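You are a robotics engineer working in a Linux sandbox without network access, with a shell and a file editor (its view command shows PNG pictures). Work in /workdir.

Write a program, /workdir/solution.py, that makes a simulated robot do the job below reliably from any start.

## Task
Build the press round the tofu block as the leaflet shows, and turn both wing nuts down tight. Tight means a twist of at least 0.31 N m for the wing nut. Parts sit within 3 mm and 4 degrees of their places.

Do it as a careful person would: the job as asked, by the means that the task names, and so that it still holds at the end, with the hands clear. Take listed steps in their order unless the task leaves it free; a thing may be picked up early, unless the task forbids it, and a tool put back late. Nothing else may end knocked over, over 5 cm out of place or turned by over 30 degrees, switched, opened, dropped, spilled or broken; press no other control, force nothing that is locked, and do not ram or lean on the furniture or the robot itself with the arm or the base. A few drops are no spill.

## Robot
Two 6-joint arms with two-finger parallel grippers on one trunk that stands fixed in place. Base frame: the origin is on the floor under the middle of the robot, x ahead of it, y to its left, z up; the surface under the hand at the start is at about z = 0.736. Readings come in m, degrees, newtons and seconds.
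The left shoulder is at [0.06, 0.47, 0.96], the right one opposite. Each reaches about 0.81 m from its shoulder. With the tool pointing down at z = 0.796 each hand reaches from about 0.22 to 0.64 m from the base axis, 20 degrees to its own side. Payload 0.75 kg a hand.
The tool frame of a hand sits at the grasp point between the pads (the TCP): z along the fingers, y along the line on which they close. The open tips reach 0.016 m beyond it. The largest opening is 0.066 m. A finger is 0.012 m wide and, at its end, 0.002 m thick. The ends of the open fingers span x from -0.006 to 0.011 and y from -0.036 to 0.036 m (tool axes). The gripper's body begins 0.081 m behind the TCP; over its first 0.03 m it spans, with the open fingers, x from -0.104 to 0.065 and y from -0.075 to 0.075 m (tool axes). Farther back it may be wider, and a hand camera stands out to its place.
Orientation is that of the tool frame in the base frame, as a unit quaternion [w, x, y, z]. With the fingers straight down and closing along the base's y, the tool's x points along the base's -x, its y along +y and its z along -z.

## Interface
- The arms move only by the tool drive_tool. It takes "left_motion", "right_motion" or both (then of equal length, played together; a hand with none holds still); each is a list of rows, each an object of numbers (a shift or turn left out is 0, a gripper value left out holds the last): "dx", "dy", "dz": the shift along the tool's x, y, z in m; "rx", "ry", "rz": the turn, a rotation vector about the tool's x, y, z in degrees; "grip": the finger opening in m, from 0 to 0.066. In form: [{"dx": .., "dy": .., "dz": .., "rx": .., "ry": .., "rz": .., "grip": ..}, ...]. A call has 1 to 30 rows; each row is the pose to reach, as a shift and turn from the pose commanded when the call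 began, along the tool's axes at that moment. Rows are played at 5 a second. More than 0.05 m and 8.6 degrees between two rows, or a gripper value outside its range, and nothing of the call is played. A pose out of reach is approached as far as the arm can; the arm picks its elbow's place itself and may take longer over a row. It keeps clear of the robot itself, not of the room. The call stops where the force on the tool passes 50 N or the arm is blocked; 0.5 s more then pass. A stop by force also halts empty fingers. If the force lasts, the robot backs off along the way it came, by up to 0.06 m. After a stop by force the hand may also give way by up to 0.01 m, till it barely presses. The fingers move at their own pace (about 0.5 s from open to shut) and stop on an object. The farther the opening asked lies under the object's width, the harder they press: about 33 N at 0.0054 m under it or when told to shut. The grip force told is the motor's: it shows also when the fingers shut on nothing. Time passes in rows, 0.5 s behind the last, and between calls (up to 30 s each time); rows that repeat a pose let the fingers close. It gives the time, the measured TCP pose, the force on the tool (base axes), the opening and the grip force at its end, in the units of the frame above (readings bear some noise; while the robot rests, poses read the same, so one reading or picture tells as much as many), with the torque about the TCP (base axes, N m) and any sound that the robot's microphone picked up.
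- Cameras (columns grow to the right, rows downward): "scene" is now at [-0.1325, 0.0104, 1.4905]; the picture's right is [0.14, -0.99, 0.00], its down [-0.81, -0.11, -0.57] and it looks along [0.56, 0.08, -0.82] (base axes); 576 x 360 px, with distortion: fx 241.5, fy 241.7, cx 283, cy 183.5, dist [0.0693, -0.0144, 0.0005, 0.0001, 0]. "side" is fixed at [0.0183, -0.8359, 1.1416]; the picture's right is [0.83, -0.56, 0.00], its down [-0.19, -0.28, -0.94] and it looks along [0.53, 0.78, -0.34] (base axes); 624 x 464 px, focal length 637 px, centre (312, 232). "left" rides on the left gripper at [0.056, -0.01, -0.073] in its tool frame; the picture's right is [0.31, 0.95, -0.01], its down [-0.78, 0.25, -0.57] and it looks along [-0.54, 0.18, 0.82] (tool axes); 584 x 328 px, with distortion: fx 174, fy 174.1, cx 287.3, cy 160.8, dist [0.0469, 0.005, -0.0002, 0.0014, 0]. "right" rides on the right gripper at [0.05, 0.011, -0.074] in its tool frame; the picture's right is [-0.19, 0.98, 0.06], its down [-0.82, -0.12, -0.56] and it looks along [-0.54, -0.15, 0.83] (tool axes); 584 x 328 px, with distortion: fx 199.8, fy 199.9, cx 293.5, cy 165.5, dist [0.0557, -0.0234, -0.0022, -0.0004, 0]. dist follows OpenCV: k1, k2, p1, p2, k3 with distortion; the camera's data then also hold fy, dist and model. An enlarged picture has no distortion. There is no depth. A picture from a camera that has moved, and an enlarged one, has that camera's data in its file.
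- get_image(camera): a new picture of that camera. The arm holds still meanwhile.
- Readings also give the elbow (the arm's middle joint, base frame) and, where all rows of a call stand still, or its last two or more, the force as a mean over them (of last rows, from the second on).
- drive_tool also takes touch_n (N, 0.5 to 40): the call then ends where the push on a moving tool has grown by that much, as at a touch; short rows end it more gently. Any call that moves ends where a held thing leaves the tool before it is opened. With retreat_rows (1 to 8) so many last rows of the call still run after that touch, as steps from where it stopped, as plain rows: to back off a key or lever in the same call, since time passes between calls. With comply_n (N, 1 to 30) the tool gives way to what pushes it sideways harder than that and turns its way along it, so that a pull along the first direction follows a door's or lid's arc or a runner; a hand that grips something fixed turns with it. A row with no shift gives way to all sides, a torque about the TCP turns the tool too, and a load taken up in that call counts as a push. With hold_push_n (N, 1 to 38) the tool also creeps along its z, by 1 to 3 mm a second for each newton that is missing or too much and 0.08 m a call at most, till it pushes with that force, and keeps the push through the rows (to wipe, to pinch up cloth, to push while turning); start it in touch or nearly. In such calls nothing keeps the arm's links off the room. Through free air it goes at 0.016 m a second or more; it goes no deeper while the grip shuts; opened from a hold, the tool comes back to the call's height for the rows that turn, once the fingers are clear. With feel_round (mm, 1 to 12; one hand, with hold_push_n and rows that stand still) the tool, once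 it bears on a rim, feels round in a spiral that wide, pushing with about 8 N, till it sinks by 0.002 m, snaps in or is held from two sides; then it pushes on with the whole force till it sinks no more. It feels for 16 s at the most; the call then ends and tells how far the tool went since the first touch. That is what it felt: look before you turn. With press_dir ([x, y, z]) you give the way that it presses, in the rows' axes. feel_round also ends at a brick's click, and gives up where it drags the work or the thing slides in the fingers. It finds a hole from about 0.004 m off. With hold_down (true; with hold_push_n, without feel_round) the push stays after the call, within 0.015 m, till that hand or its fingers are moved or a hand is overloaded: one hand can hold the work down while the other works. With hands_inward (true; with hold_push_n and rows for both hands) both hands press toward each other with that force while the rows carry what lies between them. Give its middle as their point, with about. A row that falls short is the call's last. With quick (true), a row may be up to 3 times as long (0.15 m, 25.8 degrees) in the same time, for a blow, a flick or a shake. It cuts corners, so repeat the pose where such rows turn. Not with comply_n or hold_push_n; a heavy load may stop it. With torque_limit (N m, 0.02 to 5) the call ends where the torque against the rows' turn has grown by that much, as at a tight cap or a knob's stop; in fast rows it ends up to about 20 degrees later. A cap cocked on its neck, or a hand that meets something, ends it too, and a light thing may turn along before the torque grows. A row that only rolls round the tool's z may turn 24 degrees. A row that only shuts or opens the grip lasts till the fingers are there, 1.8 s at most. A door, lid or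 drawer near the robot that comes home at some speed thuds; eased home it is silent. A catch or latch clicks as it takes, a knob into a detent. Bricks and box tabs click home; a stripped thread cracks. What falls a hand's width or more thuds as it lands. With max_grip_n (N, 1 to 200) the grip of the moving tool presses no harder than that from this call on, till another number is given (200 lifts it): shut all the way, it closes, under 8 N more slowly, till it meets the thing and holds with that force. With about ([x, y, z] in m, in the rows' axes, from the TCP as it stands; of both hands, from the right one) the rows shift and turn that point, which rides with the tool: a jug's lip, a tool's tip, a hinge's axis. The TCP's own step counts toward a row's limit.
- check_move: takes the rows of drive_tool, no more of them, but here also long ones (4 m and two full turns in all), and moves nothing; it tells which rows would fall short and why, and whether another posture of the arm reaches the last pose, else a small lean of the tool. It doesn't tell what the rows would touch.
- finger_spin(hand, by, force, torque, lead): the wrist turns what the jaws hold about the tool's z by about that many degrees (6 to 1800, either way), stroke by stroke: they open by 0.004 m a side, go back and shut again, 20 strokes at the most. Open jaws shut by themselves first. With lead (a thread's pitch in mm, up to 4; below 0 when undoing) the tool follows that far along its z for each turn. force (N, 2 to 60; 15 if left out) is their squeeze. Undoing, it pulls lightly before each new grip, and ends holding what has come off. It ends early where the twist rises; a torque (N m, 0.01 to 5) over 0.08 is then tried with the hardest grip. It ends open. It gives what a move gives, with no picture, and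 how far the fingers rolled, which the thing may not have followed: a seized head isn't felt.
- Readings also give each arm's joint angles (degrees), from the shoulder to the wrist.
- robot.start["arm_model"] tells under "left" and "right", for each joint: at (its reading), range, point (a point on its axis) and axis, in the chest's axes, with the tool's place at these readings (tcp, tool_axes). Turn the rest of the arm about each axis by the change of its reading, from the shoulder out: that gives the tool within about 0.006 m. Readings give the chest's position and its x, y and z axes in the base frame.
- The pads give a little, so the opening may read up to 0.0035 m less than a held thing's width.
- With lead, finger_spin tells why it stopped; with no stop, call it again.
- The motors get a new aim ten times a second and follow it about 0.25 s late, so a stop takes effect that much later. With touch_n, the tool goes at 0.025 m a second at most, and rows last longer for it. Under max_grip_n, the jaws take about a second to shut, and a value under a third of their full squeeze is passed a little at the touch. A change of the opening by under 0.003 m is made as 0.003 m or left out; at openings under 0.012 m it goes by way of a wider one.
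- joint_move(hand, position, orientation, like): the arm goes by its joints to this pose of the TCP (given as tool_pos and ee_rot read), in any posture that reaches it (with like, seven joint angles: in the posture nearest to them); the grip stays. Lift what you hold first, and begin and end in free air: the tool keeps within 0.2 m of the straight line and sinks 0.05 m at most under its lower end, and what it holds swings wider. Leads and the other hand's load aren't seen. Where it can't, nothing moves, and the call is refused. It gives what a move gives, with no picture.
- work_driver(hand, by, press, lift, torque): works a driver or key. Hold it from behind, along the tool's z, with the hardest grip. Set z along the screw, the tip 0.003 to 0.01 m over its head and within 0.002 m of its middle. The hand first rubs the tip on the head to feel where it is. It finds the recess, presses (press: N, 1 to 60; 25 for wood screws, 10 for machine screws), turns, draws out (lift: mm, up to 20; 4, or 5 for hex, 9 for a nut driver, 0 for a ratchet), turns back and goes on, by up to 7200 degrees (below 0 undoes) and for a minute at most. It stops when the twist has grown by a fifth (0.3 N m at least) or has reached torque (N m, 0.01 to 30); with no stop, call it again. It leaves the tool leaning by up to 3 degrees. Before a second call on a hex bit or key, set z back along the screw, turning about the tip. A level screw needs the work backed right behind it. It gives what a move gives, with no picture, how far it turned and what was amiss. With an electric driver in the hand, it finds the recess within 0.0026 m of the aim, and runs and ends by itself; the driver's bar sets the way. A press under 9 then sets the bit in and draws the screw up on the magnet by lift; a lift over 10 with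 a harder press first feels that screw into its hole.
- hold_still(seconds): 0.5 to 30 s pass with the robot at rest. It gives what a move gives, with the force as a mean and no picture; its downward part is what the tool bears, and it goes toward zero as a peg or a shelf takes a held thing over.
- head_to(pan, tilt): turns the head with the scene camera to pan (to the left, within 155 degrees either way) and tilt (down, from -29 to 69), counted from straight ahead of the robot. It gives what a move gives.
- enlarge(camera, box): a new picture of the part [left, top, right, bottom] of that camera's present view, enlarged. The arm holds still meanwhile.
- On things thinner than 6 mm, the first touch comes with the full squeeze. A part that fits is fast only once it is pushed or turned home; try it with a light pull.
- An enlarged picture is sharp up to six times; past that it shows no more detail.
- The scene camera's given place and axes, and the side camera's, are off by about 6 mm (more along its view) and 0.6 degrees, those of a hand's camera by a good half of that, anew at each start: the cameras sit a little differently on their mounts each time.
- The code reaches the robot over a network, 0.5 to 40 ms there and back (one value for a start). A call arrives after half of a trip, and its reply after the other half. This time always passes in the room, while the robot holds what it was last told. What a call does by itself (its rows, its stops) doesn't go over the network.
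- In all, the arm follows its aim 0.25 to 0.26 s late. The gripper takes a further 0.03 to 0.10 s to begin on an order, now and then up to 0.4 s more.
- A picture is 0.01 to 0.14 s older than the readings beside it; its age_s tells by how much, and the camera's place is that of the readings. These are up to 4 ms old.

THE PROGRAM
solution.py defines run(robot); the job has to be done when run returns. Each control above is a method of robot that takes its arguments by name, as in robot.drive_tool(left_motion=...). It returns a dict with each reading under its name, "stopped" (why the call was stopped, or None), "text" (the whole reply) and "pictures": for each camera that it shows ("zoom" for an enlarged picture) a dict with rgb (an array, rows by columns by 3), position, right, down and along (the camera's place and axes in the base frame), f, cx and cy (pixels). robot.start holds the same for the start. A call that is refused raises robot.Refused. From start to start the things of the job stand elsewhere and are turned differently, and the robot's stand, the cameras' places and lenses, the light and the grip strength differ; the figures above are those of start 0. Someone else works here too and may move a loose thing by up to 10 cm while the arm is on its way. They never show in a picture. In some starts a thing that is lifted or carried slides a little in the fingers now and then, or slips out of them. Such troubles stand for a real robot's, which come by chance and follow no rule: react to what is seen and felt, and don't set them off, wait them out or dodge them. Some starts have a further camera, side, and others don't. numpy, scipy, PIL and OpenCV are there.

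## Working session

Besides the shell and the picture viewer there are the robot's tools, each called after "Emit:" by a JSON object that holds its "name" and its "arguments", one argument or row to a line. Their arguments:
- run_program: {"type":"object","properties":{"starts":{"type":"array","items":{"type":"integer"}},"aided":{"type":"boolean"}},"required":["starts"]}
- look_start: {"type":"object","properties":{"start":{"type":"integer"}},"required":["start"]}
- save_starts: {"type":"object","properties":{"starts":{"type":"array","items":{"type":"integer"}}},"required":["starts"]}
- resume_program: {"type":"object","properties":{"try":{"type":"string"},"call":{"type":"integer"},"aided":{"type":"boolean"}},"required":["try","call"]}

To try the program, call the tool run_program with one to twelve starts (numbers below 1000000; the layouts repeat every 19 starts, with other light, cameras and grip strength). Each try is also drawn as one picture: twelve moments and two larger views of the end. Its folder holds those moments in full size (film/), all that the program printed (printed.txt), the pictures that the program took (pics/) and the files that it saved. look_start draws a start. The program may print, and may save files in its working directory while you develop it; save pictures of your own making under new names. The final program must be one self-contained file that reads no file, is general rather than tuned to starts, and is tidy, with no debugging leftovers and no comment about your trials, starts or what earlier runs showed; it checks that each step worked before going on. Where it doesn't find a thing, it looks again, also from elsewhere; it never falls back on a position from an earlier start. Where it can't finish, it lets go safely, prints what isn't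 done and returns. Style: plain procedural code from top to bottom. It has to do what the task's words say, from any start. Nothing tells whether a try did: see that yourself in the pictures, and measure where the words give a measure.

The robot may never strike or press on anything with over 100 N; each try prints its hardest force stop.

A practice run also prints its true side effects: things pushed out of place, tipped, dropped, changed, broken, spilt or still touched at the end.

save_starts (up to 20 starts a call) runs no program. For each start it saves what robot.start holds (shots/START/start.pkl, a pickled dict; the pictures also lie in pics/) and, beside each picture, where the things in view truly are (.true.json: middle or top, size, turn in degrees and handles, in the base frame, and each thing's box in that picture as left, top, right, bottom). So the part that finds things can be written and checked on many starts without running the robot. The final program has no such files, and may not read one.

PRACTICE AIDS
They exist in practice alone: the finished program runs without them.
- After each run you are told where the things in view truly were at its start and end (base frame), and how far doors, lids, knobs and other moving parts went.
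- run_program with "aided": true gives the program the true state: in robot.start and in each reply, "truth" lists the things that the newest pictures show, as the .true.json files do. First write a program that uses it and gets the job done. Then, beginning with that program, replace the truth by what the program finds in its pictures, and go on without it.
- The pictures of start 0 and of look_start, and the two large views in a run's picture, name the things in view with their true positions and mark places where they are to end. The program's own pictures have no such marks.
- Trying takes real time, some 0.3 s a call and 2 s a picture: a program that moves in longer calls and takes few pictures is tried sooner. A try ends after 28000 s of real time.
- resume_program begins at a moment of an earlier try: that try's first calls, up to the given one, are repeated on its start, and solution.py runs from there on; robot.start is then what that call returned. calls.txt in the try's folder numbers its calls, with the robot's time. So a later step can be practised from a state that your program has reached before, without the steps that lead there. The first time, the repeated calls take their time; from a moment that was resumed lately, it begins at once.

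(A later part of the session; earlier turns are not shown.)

```bash
cd /workdir; cat src/a_geometry.py src/b_shapes.py
```

```text
"""Builds the tofu press round the tofu block and tightens both wing nuts.

The parts are found by fitting their shapes to the edges in the pictures. The same fit tells where a hand truly is
and how a part sits in its fingers, so every part is aimed by sight and checked once it has been let go.
"""
import itertools

import cv2
import numpy as np
from scipy.ndimage import gaussian_filter1d
from scipy.spatial import ConvexHull
from scipy.spatial.transform import Rotation

MM = 0.001
DEG = np.pi / 180
X, Y, Z = np.eye(3)


class Failed(Exception):
    """A step did not work."""


# ---------------------------------------------------------------- geometry

def unit(v):
    return v / (np.linalg.norm(v, axis=-1, keepdims=True) + 1e-12)


def length(v):
    return float(np.linalg.norm(v))


def wrap(angle, period=2 * np.pi):
    return (angle + period / 2) % period - period / 2


def ramp(value, low, high):
    return np.clip((value - low) / (high - low), 0, 1)


def interpolate(wanted, marks, rows):
    return np.stack([np.interp(wanted, marks, column) for column in np.transpose(rows)], 1)


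def shift(by):
    pose = np.eye(4)
    pose[:3, 3] = by
    return pose


def turn(vector, about=(0, 0, 0)):
    pose = np.eye(4)
    pose[:3, :3] = cv2.Rodrigues(np.array(vector, float))[0]
    pose[:3, 3] = about - pose[:3, :3] @ about
    return pose


def turn_vector(pose):
    return Rotation.from_matrix(pose[:3, :3]).as_rotvec()


def inverse(pose):
    result = np.eye(4)
    result[:3, :3] = pose[:3, :3].T
    result[:3, 3] = -pose[:3, 3] @ pose[:3, :3]
    return result


def carry_points(pose, points):
    return np.asarray(points) @ pose[:3, :3].T + pose[:3, 3]


def twist(vector, about):
    """The motion that turns by vector[3:] about a point and shifts by vector[:3]."""
    return shift(vector[:3]) @ turn(vector[3:], about)


def difference(pose, goal):
    """The shift and turn that take pose to goal."""
    return np.r_[goal[:3, 3] - pose[:3, 3], turn_vector(goal @ inverse(pose))]


def between(pose, goal, share):
    return twist(difference(pose, goal) * share, pose[:3, 3]) @ pose


def yaw_of(pose):
    return np.arctan2(pose[1, 0], pose[0, 0])


def level_pose(place, yaw):
    return shift(place) @ turn(Z * yaw)



# ---------------------------------------------------------------- shapes
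# A shape is drawn in mm, with x along its length and its origin under its middle. It has lines (edges that can be
# seen) and solids (convex pieces that hide things and can be bumped into). A body is a shape with a pose.

PLAIN, WOOD, WHITE, GREEN, BLUE, BLACK, ANY = range(7)
DECK, BED, ROD_X, ROD_TOP = 22, 26, 103, 138
SIDE_Y, END_X, BOARD, NOTCH_WIDTH, NOTCH_DEPTH = 35, 67, 12, 13.5, 10.3
TOFU, PLATE, BAR, COLLAR, HUB = 40, 34, 18, 10, 10
DISH_FLOOR, TIP = 4, 16


def new_shape():
    return dict(lines=[], solids=[])


def add_line(shape, a, b, face1, face2, radius, paint, trust=1.0):
    """A straight edge between two faces, rounded with that radius."""
    a, b, face1, face2 = (np.array(v, float) for v in (a, b, face1, face2))
    size = length(b - a)
    along = (b - a) / size
    gap = min(radius + 0.7, size / 2)
    steps = np.linspace(gap, size - gap, max(1, int(size - 2 * gap)))
    core = a + steps[:, None] * along - radius * (face1 + face2) / max(1 + face1 @ face2, 0.2)
    shape["lines"].append((core, along, face1, face2, radius, paint, trust))


def add_solid(shape, corners, paint, radius=0.0):
    corners = np.array(corners, float)
    planes = np.unique(np.round(ConvexHull(corners).equations, 5), axis=0)
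    shape["solids"].append(dict(corners=corners, planes=planes, paint=paint, skin=0.2 + 0.35 * radius))


def box_corners(low, high):
    return [(x, y, z) for x in (low[0], high[0]) for y in (low[1], high[1]) for z in (low[2], high[2])]


def add_outline(shape, outline, width, radius, paint, trust=1.0):
    """The edges of an anticlockwise outline in x and z that is drawn out along y."""
    corners = np.array([(x, 0, z) for x, z in outline], float)
    ways = unit(np.roll(corners, -1, 0) - corners)
    faces = np.cross(Y, ways)
    for i, a in enumerate(corners):
        b = corners[(i + 1) % len(corners)]
        for side in (Y, -Y):
            add_line(shape, a + side * width / 2, b + side * width / 2, faces[i], side, radius, paint, trust)
        if faces[i - 1] @ ways[i] < 0:
            add_line(shape, a - Y * width / 2, a + Y * width / 2, faces[i - 1], faces[i], radius, paint, trust)


def add_block(shape, long, wide, foot, top, radius, paint, trust=1.0):
    half = long / 2
    add_outline(shape, [(-half, foot), (half, foot), (half, top), (-half, top)], wide, radius, paint, trust)
    add_solid(shape, box_corners((-half, -wide / 2, foot), (half, wide / 2, top)), paint, radius)


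def ring_ways(count):
    angles = np.arange(count) * 2 * np.pi / count
    return np.stack([np.cos(angles), np.sin(angles), 0 * angles], 1)


def add_circle(shape, centre, size, face, outward, radius, paint, trust=1.0):
    ways = ring_ways(int(8 * size))
    core = np.array(centre) + ways * size - radius * (face + outward * ways)
    for part in np.array_split(np.arange(len(ways)), 6):
        shape["lines"].append((core[part], np.cross(Z, ways[part]), face, outward * ways[part], radius, paint, trust))


def add_round(shape, x, size, foot, top, paint, trust=1.0):
    """An upright cylinder with its two flanks."""
    steps = np.linspace(foot + 1.5, top - 1.5, int(top - foot - 2))
    for along in (Z, -Z):
        shape["lines"].append((X * x + steps[:, None] * Z, along, 0 * Z, 0 * Z, size, paint, trust))
    add_solid(shape, [X * x + way * size + Z * z for way in ring_ways(12) for z in (foot, top)], paint, 1.0)


def distinct_ways(ways):
    return np.unique(np.round(ways * np.sign(ways @ [1, 0.31, 0.17])[:, None], 4), axis=0)


def finished(shape, size):
    """The shape in metres (size is that of one drawn mm), with its lines as arrays of samples."""
    lines = shape["lines"]
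    result = dict(solids=[], edges=np.eye(3), size=size)
    for solid in shape["solids"]:
        corners = solid["corners"] * size
        result["solids"].append(dict(corners=corners, planes=solid["planes"] * [1, 1, 1, size], paint=solid["paint"],
                                     skin=solid["skin"] * size, middle=corners.mean(0),
                                     span=np.linalg.norm(corners - corners.mean(0), axis=1).max()))
    result["corners"] = np.concatenate([solid["corners"] for solid in result["solids"]])
    result["firsts"] = np.cumsum([0] + [len(solid["corners"]) for solid in result["solids"]])[:-1]
    result["faces"] = distinct_ways(np.concatenate([solid["planes"][:, :3] for solid in result["solids"]]))
    result["span"] = np.linalg.norm(result["corners"], axis=1).max()
    result["top"] = result["corners"][:, 2].max()
    if lines:
        for column, name in enumerate(("core", "along", "face1", "face2")):
            result[name] = np.concatenate([np.broadcast_to(line[column], line[0].shape) for line in lines])
        for column, name in enumerate(("radius", "paint", "trust"), 4):
            result[name] = np.concatenate([np.full(len(line[0]), line[column]) for line in lines])
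        result["line"] = np.concatenate([np.full(len(line[0]), i) for i, line in enumerate(lines)])
        result["step"] = np.concatenate([np.arange(len(line[0])) - len(line[0]) // 2 for line in lines])
        result["core"] = result["core"] * size
        result["radius"] = result["radius"] * size
    return result


def box_shape(low, high):
    shape = new_shape()
    add_solid(shape, box_corners(low, high), ANY)
    return finished(shape, MM)


def board_shape(notch_at, high, below, above):
    shape = new_shape()
    half, t = notch_at + 1.5 * BOARD, BOARD / 2
    inner, outer = notch_at - NOTCH_WIDTH / 2, notch_at + NOTCH_WIDTH / 2
    rims = []
    for notched in (below, above):
        notch = [(-outer, 0), (-outer, NOTCH_DEPTH), (-inner, NOTCH_DEPTH), (-inner, 0)] if notched else []
        rims.append([(-half, 0)] + notch + [(-x, z) for x, z in notch[::-1]] + [(half, 0)])
    add_outline(shape, rims[0] + [(-x, high - z) for x, z in rims[1]], BOARD, 0.7, WOOD)
    add_solid(shape, box_corners((-half, -t, NOTCH_DEPTH * below), (half, t, high - NOTCH_DEPTH * above)), WOOD)
    for low, top in ((-half, -outer), (-inner, inner), (outer, half)):
        add_solid(shape, box_corners((low, -t, 0), (top, t, high)), WOOD, 0.7)
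    return shape


def dish_shape():
    shape = new_shape()
    add_solid(shape, box_corners((-69, -37, 0), (69, 37, DISH_FLOOR)), BLUE)
    for out, along, far, half in ((X, Y, 72.5, 31), (-X, Y, 72.5, 31), (Y, X, 40.5, 63), (-Y, X, 40.5, 63)):
        a, b = out * far + along * half, out * far - along * half
        add_line(shape, a + 8 * Z, b + 8 * Z, out, Z, 1.0, BLUE)
        add_line(shape, a - 2 * out, b - 2 * out, out, -Z, 1.0, BLUE, 0.5)
        add_line(shape, a + 8 * Z - 3 * out, b + 8 * Z - 3 * out, -out, Z, 0.5, BLUE, 0.5)
        add_solid(shape, box_corners(b - 3 * out - 5 * along, a + 5 * along + 8 * Z), BLUE)
    return shape


def tofu_shape(wide):
    shape = new_shape()
    add_block(shape, 114, wide, 0, TOFU, 2.5, WHITE)
    return shape


def part_shapes(size):
    shapes = {kind: new_shape() for kind in ("base", "plate", "bar", "collar", "nut")}
    shapes["tofu"] = tofu_shape(50)
    shapes["narrow side"] = board_shape(END_X, 20, False, True)
    shapes["wide end"] = board_shape(SIDE_Y, 40, True, True)
    shapes["wide side"] = board_shape(END_X, 40, True, True)
    shapes["narrow end"] = board_shape(SIDE_Y, 20, True, False)
    add_block(shapes["base"], 244, 136, 4, DECK, 2.0, WOOD)
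    add_block(shapes["base"], 120, 57, DECK, BED, 0.3, WOOD, 0.5)
    add_block(shapes["plate"], 119, 55, 0, 12, 1.5, WOOD)
    add_block(shapes["plate"], 72, 24, 12, PLATE, 1.5, WOOD)
    add_block(shapes["bar"], 244, 28, 0, BAR, 0.8, WOOD)
    for side in (-1, 1):
        x = side * ROD_X
        add_round(shapes["base"], x, 3.8, DECK + 6, ROD_TOP, ANY)
        add_circle(shapes["base"], (x, 0, ROD_TOP), 3.8, Z, 1, 1.0, ANY, 0.5)
        add_solid(shapes["base"], [X * x + way * 7.5 + Z * z for way in ring_ways(6) for z in (DECK, DECK + 6)], ANY)
        add_circle(shapes["bar"], (x, 0, BAR), 4.8, Z, -1, 0.0, WOOD, 0.5)
        wing = [(7.6, 1.4), (11.5, 1.4), (20.9, 10.6), (20.9, 19.6), (13, 19.8), (7.6, 11)]
        wing = [(side * along, z) for along, z in wing][::side]
        add_outline(shapes["nut"], wing, 3.7, 0.3, WOOD)
        add_solid(shapes["nut"], [(along, y, z) for along, z in wing for y in (-1.85, 1.85)], WOOD)
    for kind, paint, radius, hole, high in (("collar", GREEN, 10.8, 4.7, COLLAR), ("nut", WOOD, 8.25, 4.2, HUB)):
        add_round(shapes[kind], 0, radius, 0, high, paint)
        add_circle(shapes[kind], Z * high, radius, Z, 1, 0.7, paint)
        add_circle(shapes[kind], Z * 0, radius, -Z, 1, 0.7, paint)
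        add_circle(shapes[kind], Z * high, hole, Z, -1, 0.0, paint, 0.4)
    return {kind: finished(shape, size) for kind, shape in shapes.items()}


def gripper_shape(opening, lens):
    """The gripper in its tool frame; lens is the place of its camera. Only the fingers' ends have lines."""
    shape = new_shape()
    sections = ((-2.3, 7.7, 0, 1.6, TIP), (-14.4, 14.2, 3.4, 16.6, -17), (-28, 28, 5, 27, -40), (-27, 27, 6, 27, -50),
                (-20, 20, 6, 27, -72))
    for side in (-1, 1):
        levels = np.array([[(x, side * (opening / MM / 2 + y), z) for x, y in ((x0, y0), (x1, y0), (x1, y1), (x0, y1))]
                           for x0, x1, y0, y1, z in sections])
        tip, upper = levels[:2]
        faces = unit(np.cross(np.roll(tip, -1, 0) - tip, upper - tip))
        faces *= np.sign(((tip - levels[:2].mean((0, 1))) * faces).sum(1))[:, None]
        for i in range(4):
            add_line(shape, tip[i], upper[i], faces[i - 1], faces[i], 0.1, BLACK)
            add_line(shape, tip[i - 1], tip[i], faces[i - 1], Z, 0.1, BLACK)
        add_solid(shape, np.concatenate(levels[:2]), BLACK)
        add_solid(shape, np.concatenate(levels[1:]), BLACK)
    rail = box_corners((-20, -75, -101), (20, 75, -74))
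    flange = box_corners((-21, -75, -101), (21, 75, -96)) + box_corners((-37, -20, -101), (37, 20, -96))
    motor = box_corners((-42, -16, -190), (20, 16, -101))
    bracket = [(x, y, z) for y in (-22, 22)
               for x, z in ((-42, -135), (-42, -116), (-104, -92), (-118, -116), (-76, -140))]
    camera = box_corners(lens / MM - (10, 15, 24), lens / MM + (20, 15, 6))
    for corners in (rail, flange, motor, bracket, camera):
        add_solid(shape, corners, BLACK)
    shape = finished(shape, MM)
    shape["edges"] = distinct_ways(np.r_[shape["along"], [Z]])
    return shape


def gaps(shape, poses, bodies, far=0.03):
    """For each pose of the shape, how far it is at least from the nearest of the bodies (far at the most)."""
    result = np.full(len(poses), far)
    for body in bodies:
        other = body["shape"]
        local = inverse(body["pose"]) @ np.asarray(poses)
        axes = local[:, :3, :3].swapaxes(1, 2)
        corners = shape["corners"] @ axes + local[:, None, :3, 3]
        apart = np.maximum(corners.min(1) - other["corners"].max(0), other["corners"].min(0) - corners.max(1))
        near = np.flatnonzero(apart.max(1) < far)
        if len(near):
            crossed = np.cross((shape["edges"] @ axes[near])[:, :, None], other["edges"]).reshape(len(near), -1, 3)
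            ways = np.concatenate([unit(crossed + 1e-6), shape["faces"] @ axes[near],
                                   np.tile(other["faces"], (len(near), 1, 1))], 1).swapaxes(1, 2)
            own, theirs = (np.float32(points @ ways) for points in (corners[near], other["corners"]))
            low, high = (end.reduceat(own, shape["firsts"], 1)[:, :, None] for end in (np.minimum, np.maximum))
            under, over = (end.reduceat(theirs, other["firsts"], 1)[:, None] for end in (np.minimum, np.maximum))
            result[near] = np.minimum(result[near], np.maximum(low - over, under - high).max(3).min((1, 2)))
    return result


def lowest(shape, poses):
    poses = np.asarray(poses)
    return (poses[..., 2, :3] @ shape["corners"].T).min(-1) + poses[..., 2, 3]
```

```bash
cd /workdir; cat src/c_vision.py src/d_search.py
```

```text
# ---------------------------------------------------------------- pictures

def camera_pose(picture):
    axes = np.stack([picture["right"], picture["down"], picture["along"]], 1)
    pose = shift(picture["position"])
    pose[:3, :3] = Rotation.from_matrix(axes).as_matrix()
    return pose


def project(view, points):
    local = carry_points(inverse(view["pose"]), points)
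    depth = local[..., 2]
    return local[..., :2] / np.maximum(depth, 1e-4)[..., None] * view["f"] + view["centre"], depth


def pixel_rays(view, pixels):
    flat = (pixels - view["centre"]) / view["f"]
    return np.concatenate([flat, np.ones_like(flat[..., :1])], -1) @ view["pose"][:3, :3].T


def on_level(view, pixels, height):
    rays = pixel_rays(view, pixels)
    eye = view["pose"][:3, 3]
    return eye + rays * (height - eye[2]) / np.minimum(rays[..., 2:], -1e-3)


def table_grey(picture, table):
    """The colour that the bare table has in this camera."""
    rgb = cv2.blur(picture["rgb"].astype(np.float32), (3, 3))[::2, ::2]
    view = dict(pose=camera_pose(picture), f=picture["f"], centre=np.array([picture["cx"], picture["cy"]]))
    rows, columns = np.indices(rgb.shape[:2]) * 2.0
    spots = on_level(view, np.stack([columns, rows], -1), table)
    colours = rgb[(abs(spots[..., 0] - 0.48) < 0.22) & (abs(spots[..., 1]) < 0.5)] + 1
    colours = colours[colours.sum(1) > 0.6 * np.percentile(colours.sum(1), 70)]
    tints = np.log(colours[:, 0] / colours[:, 2])
    return np.median(colours[tints < np.percentile(tints, 20) + 0.12], 0)


def make_view(picture, grey, pose):
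    """A picture without distortion and colour cast, with maps of how well each pixel suits each paint."""
    rgb = picture["rgb"].astype(np.float32)
    f, cx, cy = picture["f"], picture["cx"], picture["cy"]
    height, width = rgb.shape[:2]
    valid = np.ones((height, width), np.uint8)
    if np.any(picture.get("dist", 0)):
        lens = np.array([[f, 0, cx], [0, picture["fy"], cy], [0, 0, 1.0]])
        ideal = np.array([[f, 0, cx], [0, f, cy], [0, 0, 1.0]])
        maps = cv2.initUndistortRectifyMap(lens, np.array(picture["dist"], float), None, ideal, (width, height), 5)
        rgb = cv2.remap(rgb, *maps, cv2.INTER_CUBIC, borderMode=cv2.BORDER_REPLICATE).clip(0)
        valid = cv2.remap(valid, *maps, cv2.INTER_NEAREST)
    valid = cv2.erode(valid, np.ones((7, 7), np.uint8), borderValue=0)
    picture = dict(rgb=rgb.clip(0, 255).astype(np.uint8))
    rgb = rgb / grey.astype(np.float32)
    red, green, blue = cv2.split(rgb)
    light = 0.3 * red + 0.55 * green + 0.15 * blue
    tones = cv2.merge([light, 0.7 * (red - blue), 1.2 * (green - (red + blue) / 2)])
    red, green, blue = cv2.split(cv2.GaussianBlur(rgb, (0, 0), 0.8))
    warmth = (red - blue) / (red + 0.05)
    wood = ramp(warmth, 0.2, 0.33)
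    white = np.maximum(ramp(warmth, 0.04, 0.1) * ramp(red, 0.7, 1.1), ramp(light, 1.25, 1.5)) * ramp(warmth, 0.42, 0.3)
    leaf = ramp((green - red) / (green + 0.08), 0.1, 0.25) * ramp((green - blue) / (green + 0.08), -0.03, 0.04)
    plain = 1 - np.maximum(np.maximum(wood, leaf), 0.6 * white)
    cool, black = ramp(warmth, 0.02, -0.06), ramp(red, 0.95, 0.6) * (1 - wood)
    paints = np.stack([plain, wood, white, leaf, cool, black, np.full_like(red, 0.8)], -1)
    return dict(pose=pose, f=f, centre=np.array([cx, cy]) - 0.5, tones=tones, paints=paints, valid=valid > 0,
                rgb=picture["rgb"])


def in_picture(view, pixels, depth):
    height, width = view["valid"].shape
    columns = np.clip(pixels[..., 0], 0, width - 1).astype(int)
    rows = np.clip(pixels[..., 1], 0, height - 1).astype(int)
    return view["valid"][rows, columns] & (depth > 0.02)


def read_at(image, pixels):
    spots = pixels.reshape(len(pixels), -1, 2).astype(np.float32)
    values = cv2.remap(image, spots, None, cv2.INTER_LINEAR, borderMode=cv2.BORDER_REPLICATE)
    return values.reshape(pixels.shape[:-1] + image.shape[2:])


# ---------------------------------------------------------------- fitting shapes to edges

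def first_hits(eye, points, bodies):
    """Where the rays from eye through points first meet a body (1 is at the point), and the paint there."""
    reach = np.full(len(points), np.inf)
    paint = np.full(len(points), PLAIN)
    ways = unit(points - eye)
    for body in bodies:
        axes = body["pose"][:3, :3]
        start = (eye - body["pose"][:3, 3]) @ axes
        for solid in body["shape"]["solids"]:
            to_middle = axes @ (solid["middle"] - start)
            grown = body.get("margin", 0) - solid["skin"]
            span = solid["span"] + 2 * body.get("margin", 0)
            near = np.flatnonzero(to_middle @ to_middle - (ways @ to_middle) ** 2 < span ** 2)
            if not len(near):
                continue
            outside = solid["planes"][:, :3] @ start + solid["planes"][:, 3] - grown
            rate = (points[near] - eye) @ (axes @ solid["planes"][:, :3].T)
            crossing = -outside / np.where(abs(rate) < 1e-12, 1e-12, rate)
            enter = np.where(rate < 0, crossing, 0).max(1)
            leave = np.where(rate >= 0, crossing, np.inf).min(1)
            hit = (enter < leave) & (enter < reach[near]) & (enter > 0)
            reach[near[hit]] = enter[hit]
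            paint[near[hit]] = solid["paint"]
    return reach, paint


def visible_samples(view, bodies, others, spacing):
    """Points on those edges of the bodies that the view shows, about so many pixels apart."""
    eye = view["pose"][:3, 3]
    found = []
    for number, body in enumerate(bodies):
        shape = body["shape"]
        sight = unit(shape["core"] - carry_points(inverse(body["pose"]), eye))
        facing1, facing2 = -(sight * shape["face1"]).sum(1), -(sight * shape["face2"]).sum(1)
        bisector = shape["face1"] + shape["face2"]
        flank = ~bisector.any(1)
        across = np.cross(shape["along"], sight)
        slant = np.linalg.norm(across, axis=1)
        across = unit(across) * np.where((across * bisector).sum(1) < 0, -1, 1)[:, None]
        crease = np.minimum(facing1, facing2) > 0.02
        local = shape["core"] + shape["radius"][:, None] * np.where(crease[:, None], unit(bisector), across)
        points = carry_points(body["pose"], local)
        pixels, depth = project(view, points)
        density = view["f"] / np.maximum(depth, 0.02) * MM
        stride = np.clip(np.round(spacing / (density * slant + 1e-6)), 1, 14).astype(int)
        keep = (flank | (np.maximum(facing1, facing2) > 0.02)) & (slant > 0.25) & (shape["step"] % stride == 0)
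        keep = np.flatnonzero(keep & in_picture(view, pixels, depth))
        way, out = (project(view, carry_points(body["pose"], local[keep] + 1e-5 * v[keep]))[0] - pixels[keep]
                    for v in (shape["along"], across))
        normal = unit(way)[:, ::-1] * [1, -1]
        normal *= np.where((normal * out).sum(1) < 0, -1, 1)[:, None]
        found.append(dict(body=np.full(len(keep), number), local=local[keep], point=points[keep], pixel=pixels[keep],
                          normal=normal, density=density[keep], crease=crease[keep], paint=shape["paint"][keep],
                          trust=shape["trust"][keep], line=shape["line"][keep] + 1000 * number,
                          out=across[keep] @ body["pose"][:3, :3].T))
    samples = {name: np.concatenate([one[name] for one in found]) for name in found[0]}
    count = len(samples["point"])
    beside = samples["point"] + samples["out"] * (2.5 * MM / samples["density"])[:, None]
    reach, paint = first_hits(eye, np.concatenate([samples["point"], beside]), bodies + others)
    distance = np.linalg.norm(samples["point"] - eye, axis=1)
    samples["behind"] = np.where(samples["crease"], samples["paint"], paint[count:])
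    clear = (1 - reach[:count]) * distance < 0.5 * MM
    return {name: values[clear] for name, values in samples.items()}


def edge_candidates(view, samples, reach):
    """For each sample the offsets of the likeliest edges along its normal, and how good they look."""
    step = 0.5 if reach.max() < 12 else 1.0
    half = int((reach.max() + 4) / step)
    offsets = np.arange(-half, half + 1) * step
    normal = samples["normal"][:, None]
    spots = samples["pixel"][:, None] + offsets[:, None] * normal
    tones = sum(read_at(view["tones"], spots + k * normal[..., ::-1] * [1, -1]) for k in (-1.5, 0, 1.5)) / 3
    slope = gaussian_filter1d(tones, 0.8 / step, axis=1, order=1) / step
    strength = np.linalg.norm(slope, axis=2)
    contrast = 3 * strength / (tones[..., 0] + 0.3)
    paints = read_at(view["paints"], spots)
    rows = np.arange(len(spots))
    inside = np.roll(paints[rows, :, samples["paint"]], int(2 / step), 1)
    outside = np.roll(paints[rows, :, samples["behind"]], -int(3 / step), 1)
    quality = contrast ** 2 / (contrast ** 2 + 0.1 ** 2) * (0.15 + 0.85 * inside) * (0.3 + 0.7 * outside)
    before, after = np.roll(strength, 1, 1), np.roll(strength, -1, 1)
    quality *= (strength > before) & (strength >= after) & (abs(offsets) <= reach[:, None])
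    places = offsets + step * 0.5 * (before - after) / np.minimum(before + after - 2 * strength, -1e-9)
    best = np.argsort(-quality, 1)[:, :4]
    quality = np.take_along_axis(quality, best, 1)
    return np.where(quality > 0, np.take_along_axis(places, best, 1), 0), quality


def freedom(members, about, spread, axes=np.eye(3)):
    """Bodies and views that may move together. spread: the likely shifts and turns along axes, or a covariance."""
    spread = np.array(spread, float)
    if spread.ndim == 2:
        basis = np.linalg.cholesky(spread + 1e-12 * np.eye(6))
    else:
        basis = (np.kron(np.eye(2), axes) * spread)[:, spread > 0]
    return dict(members=members, about=np.array(about), basis=basis, amount=np.zeros(basis.shape[1]))


def sliding(body, far, angle):
    return freedom([body], body["pose"][:3, 3], [far, far, 0, 0, 0, angle])


def among(thing, things):
    return any(thing is other for other in things)


def sample_rates(view, bodies, samples, freedoms):
    """How far each sample moves along its normal, in pixels, with each way in which things may move."""
    local = carry_points(inverse(view["pose"]), samples["point"])
    normal = samples["normal"]
    pull = np.c_[normal, -(normal * local[:, :2]).sum(1) / local[:, 2]] * (view["f"] / local[:, 2:])
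    pull = pull @ view["pose"][:3, :3].T
    blocks = []
    for free in freedoms:
        moves = np.array([among(body, free["members"]) for body in bodies], float) - among(view, free["members"])
        rates = np.c_[pull, np.cross(samples["point"] - free["about"], pull)] @ free["basis"]
        blocks.append(rates * moves[samples["body"], None])
    return np.concatenate(blocks, 1)


def match_edges(rates, places, quality, weight, amount, starts, blurs):
    """Improves several guesses at once while the pull of the edges is narrowed; gives the best and its doubt."""
    rates, places, quality = (v.astype(np.float32) for v in (rates, places, quality))
    size = len(amount)
    steps = starts
    for blur in blurs:
        misses = places - (steps.astype(np.float32) @ rates.T)[..., None]
        likely = quality * np.exp(-0.5 * np.minimum((misses / blur) ** 2, 40))
        total = likely.sum(2)
        pull = weight * np.minimum(total, 1) * total / (total + 0.1) / (1 + 0.3 * blur ** 2)
        miss = (likely * misses).sum(2) / (total + 1e-9)
        stiffness = (rates.T * pull[:, None]) @ rates + np.eye(size)
        steps = steps + np.linalg.solve(stiffness, ((pull * miss) @ rates - steps - amount)[..., None])[..., 0]
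    scores = likely.max(2) @ np.sqrt(weight) - 0.5 * ((steps + amount) ** 2).sum(1)
    return steps[np.argmax(scores)], np.linalg.inv(stiffness[np.argmax(scores)])


def fit(views, bodies, freedoms, others=(), rounds=3, guess=True):
    """Moves what is free till the bodies' edges lie on the pictures' edges. others only hide things.

    Each body gets "seen" (its samples in sight) and "match" (the share of them that found their edge); each freedom
    gets "doubt", the covariance that is left.
    """
    random = np.random.default_rng(0)
    size = sum(len(free["amount"]) for free in freedoms)
    doubt = np.eye(size)
    for body in bodies:
        body.update(seen=0, match=0.0)
    for view in views:
        view["match"] = 0.0
    for free in freedoms:
        free["doubt"] = free["basis"] @ free["basis"].T
    for lap in range(rounds):
        columns = []
        for number, view in enumerate(views):
            samples = visible_samples(view, bodies, list(others) + view.get("hiding", []), 9 if lap == 0 else 6)
            if len(samples["body"]) < 3:
                continue
            rates = sample_rates(view, bodies, samples, freedoms)
            spread = np.sqrt(((rates @ doubt) * rates).sum(1))
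            places, quality = edge_candidates(view, samples, np.minimum(3 * spread + (5 if lap == 1 else 3), 70))
            _, line, counts = np.unique(samples["line"], return_inverse=True, return_counts=True)
            bias = 0.15 ** 2 + (np.where(samples["crease"], 0.2, 0.1) * samples["density"]) ** 2
            weight = samples["trust"] * np.where(samples["crease"], 0.4, 1) / (0.3 ** 2 + counts[line] * bias)
            columns.append((rates, places, quality, weight, spread, samples["body"], np.full(len(weight), number),
                            samples["trust"] * np.where(samples["behind"] == samples["paint"], 0.3, 1)))
            view["last"] = (samples, places, quality)
        if not columns:
            return
        rates, places, quality, weight, spread, owner, source, worth = (np.concatenate(c) for c in zip(*columns))
        amount = np.concatenate([free["amount"] for free in freedoms])
        starts = np.zeros((1, size))
        blurs = [2.0, 1.4, 1.0, 0.8, 0.8] if lap < rounds - 1 else [1.0, 0.8, 0.8, 0.8]
        wide = np.percentile(spread, 85)
        if guess and lap == 0 and wide > 1.5:
            blur = float(np.clip(0.3 * wide, 2, 7))
            some = random.permutation(len(weight))[:300]
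            guesses = random.normal(size=(3000 if wide > 5 else 400, size))
            guesses *= random.uniform(0.2, 1.3, (len(guesses), 1))
            misses = ((places[some] - (guesses @ rates[some].T)[..., None]) / blur).astype(np.float32)
            scores = (quality[some].astype(np.float32) / (1 + misses ** 2)).max(2) @ np.sqrt(weight[some])
            starts = np.r_[starts, guesses[np.argsort(-scores)[:24 if wide > 5 else 8]]]
            blurs = np.geomspace(blur * 1.2, 1.2, 9)
        step, doubt = match_edges(rates, places, quality, weight, amount, starts, blurs)
        first = 0
        for free in freedoms:
            own = slice(first, first + len(free["amount"]))
            first = own.stop
            motion = twist(free["basis"] @ step[own], free["about"])
            free["amount"] = free["amount"] + step[own]
            free["doubt"] = free["basis"] @ doubt[own, own] @ free["basis"].T
            free["about"] = carry_points(motion, free["about"])
            for member in free["members"]:
                member["pose"] = motion @ member["pose"]
    hits = ramp((quality * np.exp(-0.5 * ((places - (rates @ step)[:, None]) / 1.3) ** 2)).max(1), 0.05, 0.4)
    for number, body in enumerate(bodies):
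        own = owner == number
        body.update(seen=int(own.sum()), match=float(hits[own] @ worth[own] / (worth[own].sum() + 1e-9)))
    for number, view in enumerate(views):
        own = source == number
        view["match"] = float(hits[own] @ worth[own] / (worth[own].sum() + 1e-9))


# ---------------------------------------------------------------- searching for parts

def covered_by(view, bodies):
    """The pixels that these bodies cover."""
    mask = np.zeros(view["valid"].shape, np.uint8)
    for body in bodies:
        for solid in body["shape"]["solids"]:
            pixels, depth = project(view, carry_points(body["pose"], solid["corners"]))
            if (depth > 0.005).sum() > 2:
                cv2.fillConvexPoly(mask, cv2.convexHull(pixels[depth > 0.005].round().astype(np.int32)), 1)
    return cv2.dilate(mask, np.ones((3, 3), np.uint8)) > 0


def values_at(view, image, points):
    pixels = (project(view, points)[0] + 0.5).clip(0, np.array(image.shape[::-1]) - 1).astype(int)
    return image[pixels[..., 1], pixels[..., 0]]


def likely_poses(view, shape, rest, area, known):
    """Poses in which the shape's outline would suit the colours in the view, with their scores.

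    rest is how it lies and how high, area is (x from, x to, y from, y to), and known bodies may hide it.
    """
    bisector = shape["face1"] + shape["face2"]
    paint = shape["paint"][0]
    usable = np.flatnonzero(bisector.any(1) & (shape["paint"] == paint) & (shape["trust"] == 1))
    some = np.random.default_rng(0).permutation(usable)[:140]
    radius = np.linalg.norm(shape["core"][some], axis=1).max()
    step = np.clip(radius / 8, 2 * MM, 4 * MM)
    edge = shape["core"][some] + shape["radius"][some, None] * bisector[some]
    inner, outer = edge - 0.5 * step * bisector[some], edge + 0.8 * step * bisector[some]
    covered = covered_by(view, known + view.get("hiding", []))
    fresh = view["paints"][..., paint] * view["valid"] * ~covered
    painted, bare = fresh + 0.55 * covered, 1 - fresh
    places = np.mgrid[area[0]:area[1]:step, area[2]:area[3]:step, 0:1].reshape(3, -1).T
    middle = carry_points(rest, inner.mean(0))
    places = places[values_at(view, cv2.dilate(fresh, np.ones((15, 15), np.uint8)), places + middle * Z) > 0.4]
    poses, scores = [], []
    for yaw in np.arange(0, np.pi if abs(rest[2, 2]) > 0.9 else 2 * np.pi, step / radius):
        pose = turn(Z * yaw) @ shift(-middle * [1, 1, 0]) @ rest
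        cover = values_at(view, painted, places[:, None] + carry_points(pose, inner[:14])).mean(1)
        best = np.argsort(-cover)[:400]
        spots = places[best[cover[best] > 0.45]][:, None]
        inside, outside = spots + carry_points(pose, inner), spots + carry_points(pose, outer)
        sight = (inside - view["pose"][:3, 3]) @ pose[:3, :3]
        rim = (sight * shape["face1"][some]).sum(2) * (sight * shape["face2"][some]).sum(2) < 0
        suits = values_at(view, painted, inside) * (0.3 + 0.7 * values_at(view, bare, outside))
        score = (suits * rim).sum(1) / (rim.sum(1) + 1)
        for best in np.argsort(-score)[:12]:
            poses.append(shift(spots[best, 0]) @ pose)
            scores.append(score[best])
    return [(scores[i], poses[i]) for i in np.argsort(scores)[::-1] if scores[i] > 0.35]


def same_place(pose, other, radius):
    turned = np.sqrt(max(0, 1 - (pose[:3, 0] @ other[:3, 0]) ** 2)) + length(pose[:3, 2] - other[:3, 2])
    return length(pose[:3, 3] - other[:3, 3]) + turned * radius < 0.1 * radius + 9 * MM


def search(views, shape, rests, area, known, tries=6):
    """The bodies of this shape that the views seem to show, the likeliest first."""
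    guesses = [guess for view in views for rest in rests for guess in likely_poses(view, shape, rest, area, known)]
    radius = np.linalg.norm(shape["core"], axis=1).max()
    tried, found = [], []
    for score, pose in sorted(guesses, key=lambda guess: -guess[0]):
        if len(tried) < tries and not any(same_place(pose, other, radius) for other in tried):
            tried.append(pose)
            body = dict(shape=shape, pose=pose)
            fit(views, [body], [sliding(body, 3 * MM, 4 * MM / radius)], known)
            body["merit"] = 0.75 * body["match"] + 0.25 * score
            found.append(body)
    return sorted(found, key=lambda body: -body["merit"])
```

```bash
cd /workdir; cat src/e_kinematics.py src/f_motion.py
```

```text
# ---------------------------------------------------------------- the arms' kinematics
# Joints, in radians and with the same sense on both sides: waist, shoulder, elbow, forearm roll, wrist, hand roll.

UPPER_ARM, UPPER_ARM_LEAN, FOREARM, HAND = 0.30585, 11.22 * DEG, 0.3, 0.2
JOINT_AXES = np.array([Z, Y, Y, Z, Y, Z])
LOWEST = np.array([-150, -60, 26, -100, 14, -168]) * DEG
HIGHEST = np.array([150, 69, 150, 100, 120, 168]) * DEG
TABLE = 0.736
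MIDDLE = np.array([0.45, 0, TABLE])


def solve_joints(arm, poses):
    """The joints that give these tool poses. Out of reach, the elbow comes out below its limit."""
    axes = poses[..., :3, :3]
    wrist = poses[..., :3, 3] - HAND * axes[..., 2] - arm["shoulder"]
    span = np.linalg.norm(wrist, axis=-1)
    waist = np.arctan2(wrist[..., 1], wrist[..., 0])
    bend = np.arccos(np.clip((span ** 2 - UPPER_ARM ** 2 - FOREARM ** 2) / (2 * UPPER_ARM * FOREARM), -1, 1))
    upper = np.arccos(wrist[..., 2] / span) - np.arctan2(FOREARM * np.sin(bend), UPPER_ARM + FOREARM * np.cos(bend))
    forearm = Rotation.from_euler("ZY", np.stack([waist, upper + bend], -1)).as_matrix()
    rest = np.swapaxes(forearm, -1, -2) @ axes
    return np.stack([waist, upper - UPPER_ARM_LEAN, bend + UPPER_ARM_LEAN, np.arctan2(rest[..., 1, 2], rest[..., 0, 2]),
                     np.arccos(np.clip(rest[..., 2, 2], -1, 1)), np.arctan2(rest[..., 2, 1], -rest[..., 2, 0])], -1)


def arm_frames(arm, joints):
    """The frame behind each joint, and last the tool's."""
    elbow = UPPER_ARM * (np.sin(UPPER_ARM_LEAN) * X + np.cos(UPPER_ARM_LEAN) * Z)
    frames = [shift(arm["shoulder"])]
    for link, axis, angle in zip((0, 0, elbow, FOREARM * Z, 0, 0), JOINT_AXES, joints):
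        frames.append(frames[-1] @ shift(link) @ turn(axis * angle))
    return np.array(frames[1:] + [frames[-1] @ shift(HAND * Z)])


def within_limits(joints):
    return ((joints > LOWEST) & (joints < HIGHEST)).all(-1)


# ---------------------------------------------------------------- where a hand truly is
# An arm's error is a shift and turn of the whole arm, a stretch of the room, a shift of the tool, the joints' offsets,
# a wobble of two wrist joints, and a remainder that holds only near the present pose. A Kalman filter follows it.

WHOLE, STRETCH, TOOL, OFFSETS, WOBBLE, LOCAL = slice(6), 6, slice(7, 10), slice(10, 16), slice(16, 20), slice(20, 26)
ERROR_SPREAD = np.r_[[10 * MM] * 3, [0.6 * DEG] * 3, 0.015, [0.8 * MM] * 3, np.r_[0.7, 0.4, 0.3, 2.2, 2.4, 1.8] * DEG,
                     [0.15 * DEG] * 4, [0.35 * MM] * 3, [0.07 * DEG] * 3]


def joint_offsets(error, joints):
    offsets = error[OFFSETS] + 0 * joints
    offsets[..., 3:5] += error[WOBBLE][:2] * np.sin(joints[..., 3:5]) + error[WOBBLE][2:] * np.cos(joints[..., 3:5])
    return offsets


def stretched(poses, factor):
    poses = np.array(poses)
    poses[..., :3, 3] = MIDDLE + (poses[..., :3, 3] - MIDDLE) * factor
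    return poses


def true_pose(arm, joints, change=0):
    """Where the tool is when the joints read so."""
    error = arm["error"] + change
    pose = stretched(arm_frames(arm, joints + joint_offsets(error, joints))[-1], 1 + error[STRETCH])
    return twist(error[WHOLE], MIDDLE) @ pose @ shift(error[TOOL]) @ twist(error[LOCAL], 0 * Z)


def hand_pose(arm):
    return true_pose(arm, arm["joints"])


def joints_for(arm, poses):
    """What the joints must read for the tool to be truly at these poses."""
    error = arm["error"]
    poses = inverse(twist(error[WHOLE], MIDDLE)) @ poses @ inverse(shift(error[TOOL]) @ twist(error[LOCAL], 0 * Z))
    joints = solve_joints(arm, stretched(poses, 1 / (1 + error[STRETCH])))
    return joints - joint_offsets(error, joints - error[OFFSETS])


def error_effects(arm, joints):
    pose = true_pose(arm, joints)
    return np.array([difference(pose, true_pose(arm, joints, 1e-5 * way)) for way in np.eye(len(ERROR_SPREAD))]).T / 1e-5


def learn_error(arm, joints, pose, doubt):
    """Takes in that the tool was seen at this pose, with that doubt left, while the joints read so."""
    effects = error_effects(arm, joints)
    expected = effects @ arm["doubt"] @ effects.T
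    gain = np.linalg.solve(expected, effects @ arm["doubt"]).T
    for _ in range(2):
        arm["error"] = arm["error"] + gain @ difference(true_pose(arm, joints), pose)
    arm["doubt"] = arm["doubt"] - gain @ (expected - doubt) @ gain.T


def forget_error(arm, which, factor=1.0):
    arm["error"][which] = 0
    arm["doubt"][which, :] = arm["doubt"][:, which] = 0
    own = np.arange(len(ERROR_SPREAD))[which]
    arm["doubt"][own, own] = (factor * ERROR_SPREAD[which]) ** 2


# ---------------------------------------------------------------- moving the arms
# A joint comes to rest short of its command, by an amount that depends on the way it went. The command leads by that.

SIDES = ("left", "right")
OPEN = 0.066
WEIGHTS = {"tofu": 2.5, "plate": 0.8, "bar": 0.8, "wide side": 0.5, "wide end": 0.3, "narrow side": 0.25}


def new_arm(start, side):
    model = start["arm_model"][side]
    chest = shift(start["chest position"])
    chest[:3, :3] = np.transpose(start["chest axes"])
    tool = shift(model["tcp"])
    tool[:3, :3] = Rotation.from_matrix(np.transpose(model["tool_axes"])).as_matrix()
    arm = dict(side=side, shoulder=carry_points(chest, model["point"][1]), error=0 * ERROR_SPREAD,
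               doubt=np.diag(ERROR_SPREAD ** 2), mount=inverse(chest @ tool) @ camera_pose(start["pictures"][side]),
               learned=np.zeros((2, 6)), grip=OPEN, held=None)
    note_readings(arm, start)
    return arm


def note_readings(arm, reply):
    side = arm["side"]
    arm["angles"] = reply[side + "_joint angles"]
    sense = -1 if side == "left" else 1
    joints = np.delete(arm["angles"], 2) * [sense, 1, 1, sense, 1, sense] * DEG
    frames = arm_frames(arm, joints)
    place = frames[-1, :3, 3]
    rates = np.cross(np.einsum("nij,nj->ni", frames[:-1, :3, :3], JOINT_AXES), place - frames[:-1, :3, 3]).T
    arm["joints"] = joints + np.linalg.pinv(rates) @ (reply[side + "_tool_pos"] - place)
    arm["opening"] = reply[side + "_width"]
    arm["twist"] = float(frames[-1, :3, 2] @ reply[side + "_ft_torque"])


def leads(arm, joints):
    """By how much the command must lead each joint when it falls (first row) and when it grows (second row)."""
    forearm = FOREARM * np.sin(joints[1] + joints[2])
    radius = UPPER_ARM * np.sin(joints[1] + UPPER_ARM_LEAN) + forearm
    usual = [[-0.3, -4.2 * radius, -3.3 * forearm, -0.07, -0.3, -0.2], [0.3, -0.45, -0.1, 0.07, -0.15, 0.2]]
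    weight = WEIGHTS.get(arm["held"]["kind"], 0) if arm["held"] else 0
    return (usual - 0.4 * weight * np.r_[0, radius, forearm, 0, 0, 0]) * DEG + arm["learned"]


def take_command(cell, arm):
    """Commands the arm to stay where it is, so that its command is known."""
    arm["command"] = arm["joints"] + leads(arm, arm["joints"]).mean(0)
    pose = arm_frames(arm, arm["command"])[-1]
    orientation = np.roll(Rotation.from_matrix(pose[:3, :3]).as_quat(), 1)
    note_readings(arm, cell["robot"].joint_move(hand=arm["side"], position=pose[:3, 3].tolist(),
                                                orientation=orientation.tolist(), like=arm["angles"]))


def play(cell, tracks, **options):
    """Plays rows of joint commands, given as (arm, rows) for one arm or both. Gives why it was stopped, if it was."""
    for first in range(0, len(tracks[0][1]), 30):
        motions = {}
        for arm, commands in tracks:
            origin = inverse(arm_frames(arm, arm["command"])[-1])
            motions[arm["side"] + "_motion"] = rows = []
            for command in commands[first:first + 30]:
                step = origin @ arm_frames(arm, command)[-1]
                values = np.r_[step[:3, 3], turn_vector(step) / DEG, arm["grip"]]
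                rows.append(dict(zip(("dx", "dy", "dz", "rx", "ry", "rz", "grip"), values.tolist())))
                arm["command"] = command
        reply = cell["robot"].drive_tool(**motions, **options)
        for arm in cell["arms"]:
            note_readings(arm, reply)
        stopped = reply["stopped"] or ("out of reach" in reply["text"] and "out of reach")
        if stopped:
            for arm in cell["arms"]:
                take_command(cell, arm)
            return stopped
    return None


def row_counts(arm, path, pace):
    """How many rows each leg of a joint path takes at so many metres a row."""
    poses = [arm_frames(arm, joints)[-1] for joints in path]
    steps = np.array([difference(a, b) for a, b in zip(poses, poses[1:])])
    turns = np.linalg.norm(steps[:, 3:], axis=1) / min(7.5 * DEG, pace / 0.12)
    return np.maximum(np.linalg.norm(steps[:, :3], axis=1) / pace, turns) + 1e-6


def follow(cell, paths, pace, learn=True, **options):
    """Moves through joint readings, given as (arm, path) for one arm or both, easing in and out."""
    legs = len(paths[0][1])
    marks = np.linspace(0, legs, legs * int(np.ceil(16 / legs)) + 1)
    fine = [interpolate(marks, np.arange(legs + 1), np.r_[[arm["joints"]], path]) for arm, path in paths]
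    counts = np.max([row_counts(arm, path, pace) for (arm, _), path in zip(paths, fine)], 0)
    rows = int(counts.sum() + 3)
    speeds = np.minimum(np.minimum(np.arange(rows), np.arange(rows)[::-1]) + 1, 3)
    progress = np.r_[0, np.cumsum(speeds)] / speeds.sum() * counts.sum()
    tracks, ways = [], []
    for (arm, _), path in zip(paths, fine):
        aims = interpolate(progress, np.r_[0, np.cumsum(counts)], path)
        commands, way = [arm["command"]], np.zeros(6)
        for before, aim in zip(aims, aims[1:]):
            way = np.where(abs(aim - before) > 1e-7, np.sign(aim - before), way)
            commands.append(np.where(way == 0, commands[-1], aim + np.choose(way > 0, leads(arm, aim))))
        tracks.append((arm, commands[1:] + commands[-1:] * 2))
        ways.append(way)
    stopped = play(cell, tracks, **options)
    if learn and not stopped:
        for (arm, _), path, way in zip(paths, fine, ways):
            short = np.clip(path[-1] - arm["joints"], -DEG, DEG) * (way != 0)
            gain = 0.3 + np.r_[0.4, 0.4, 0.3, 0, 0, 0.15] * [way < 0, way > 0]
            arm["learned"] = np.clip(arm["learned"] + gain * short, -2 * DEG, 2 * DEG)
    return stopped


def straight_path(arm, goal):
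    pose = hand_pose(arm)
    path = joints_for(arm, np.array([between(pose, goal, share) for share in np.linspace(0, 1, 9)[1:]]))
    path[:, 5] = np.unwrap(np.r_[arm["joints"][5], path[:, 5]])[1:]
    return np.clip(path, LOWEST - 0.7 * DEG, HIGHEST + 0.7 * DEG)


def move_straight(cell, arm, goal, pace, **options):
    return follow(cell, [(arm, straight_path(arm, goal))], pace, **options)


def set_grip(cell, arm, opening, force=200):
    """Moves the fingers. A gentle squeeze takes some seconds to build up."""
    arm["grip"] = float(np.clip(opening, 0, OPEN))
    for _ in range(6 if force < 8 else 1):
        play(cell, [(arm, [arm["command"]] * 4)], max_grip_n=force)
        print('      grip', arm["opening"] / MM, cell["robot"].last[arm["side"] + "_gripper_force"]) if force < 8 else None


def weighed_misses(pose, goal, points):
    """How far points that ride with the tool are from their goals; height and slant count less than the rest."""
    shifts = (carry_points(goal, points) - carry_points(pose, points)) * [1, 1, 0.3]
    return np.r_[shifts.ravel() / np.sqrt(len(points)), 0.02 * difference(pose, goal)[3:]]


def step_to(cell, arm, goal, points, in_air=True):
    """A short, exact move of points that ride with the tool. Stiff joints stay still where the wrist can make up."""
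    joints = joints_for(arm, goal)
    joints[5] = arm["joints"][5] + wrap(joints[5] - arm["joints"][5])
    limited = np.clip(joints, LOWEST - 0.7 * DEG, HIGHEST + 0.7 * DEG)
    still = abs(limited - arm["joints"]) < np.r_[(0.15, 0.07, 0.7) if in_air else (0.4, 0.07, 1.5), 0, 0, 0] * DEG
    free = ~still & (limited == joints)
    joints = np.where(still, arm["joints"], limited)
    misses = [weighed_misses(true_pose(arm, joints + 1e-5 * way), goal, points) for way in np.eye(7, 6)]
    joints[free] += np.linalg.lstsq((misses[6] - np.array(misses[:6])[free]).T / 1e-5, misses[6])[0]
    return follow(cell, [(arm, [joints])], 4 * MM, in_air)


def level_misses(arm, goal, points, change=0):
    return (carry_points(goal, points) - carry_points(true_pose(arm, arm["joints"] + change), points))[:, :2]


def steer(cell, arm, goal, points, keep, radius=0.0):
    """Brings points that ride with the tool over their goals by the wrist alone, by way of a circle if it has a radius.

    keep is the share of the wrist's present strain that is kept up against friction.
    """
    misses = np.array([level_misses(arm, goal, points, 1e-5 * way).ravel() for way in np.eye(7, 6)[3:]])
    circle = np.r_[ring_ways(10 if radius else 1) * radius, np.zeros((2, 3))][:, :2]
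    changes = (misses[3] + np.tile(circle, len(points))) @ np.linalg.pinv((misses[3] - misses[:3]) / 1e-5, 0.05)
    strain = np.clip(arm["command"] - arm["joints"], -DEG, DEG)
    wrist = arm["joints"] + keep * strain + (1 - keep) * leads(arm, arm["joints"]).mean(0)
    play(cell, [(arm, np.r_[arm["command"][:3], wrist[3:]] + np.c_[0 * changes, changes])])


def centre(cell, arm, goal, points, tolerance, keep):
    for _ in range(8):
        print('      centre', difference(goal, hand_pose(arm)) / U6, '%.1f' % (np.linalg.norm(level_misses(arm, goal, points), axis=1).max() / MM))
        if np.linalg.norm(level_misses(arm, goal, points), axis=1).max() < tolerance:
            return
        steer(cell, arm, goal, points, keep)


def height_over(arm, goal, points):
    return (carry_points(hand_pose(arm), points) - carry_points(goal, points))[:, 2].mean()


def line_up(cell, arm, goal, points, tolerance, in_air=True):
    for _ in range(3):
        step_to(cell, arm, goal, points, in_air)
        if -1.5 * MM < height_over(arm, goal, points) < 2.5 * MM:
            break
    centre(cell, arm, goal, points, tolerance, 0.5)


def sink(cell, arm, goal, points, lowest_height=0.5 * MM):
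    """Goes down till the points are that high over their goals or meet a light resistance. Gives their height."""
    wanted = height = height_over(arm, goal, points)
    while height > lowest_height and height - wanted < 3 * MM:
        wanted = min(wanted, height) - 2.5 * MM
        step_to(cell, arm, shift(Z * wanted) @ goal, points, False)
        height = height_over(arm, goal, points)
        print('      sink %.1f' % (wanted / MM), difference(goal, hand_pose(arm)) / U6)
    return height
```

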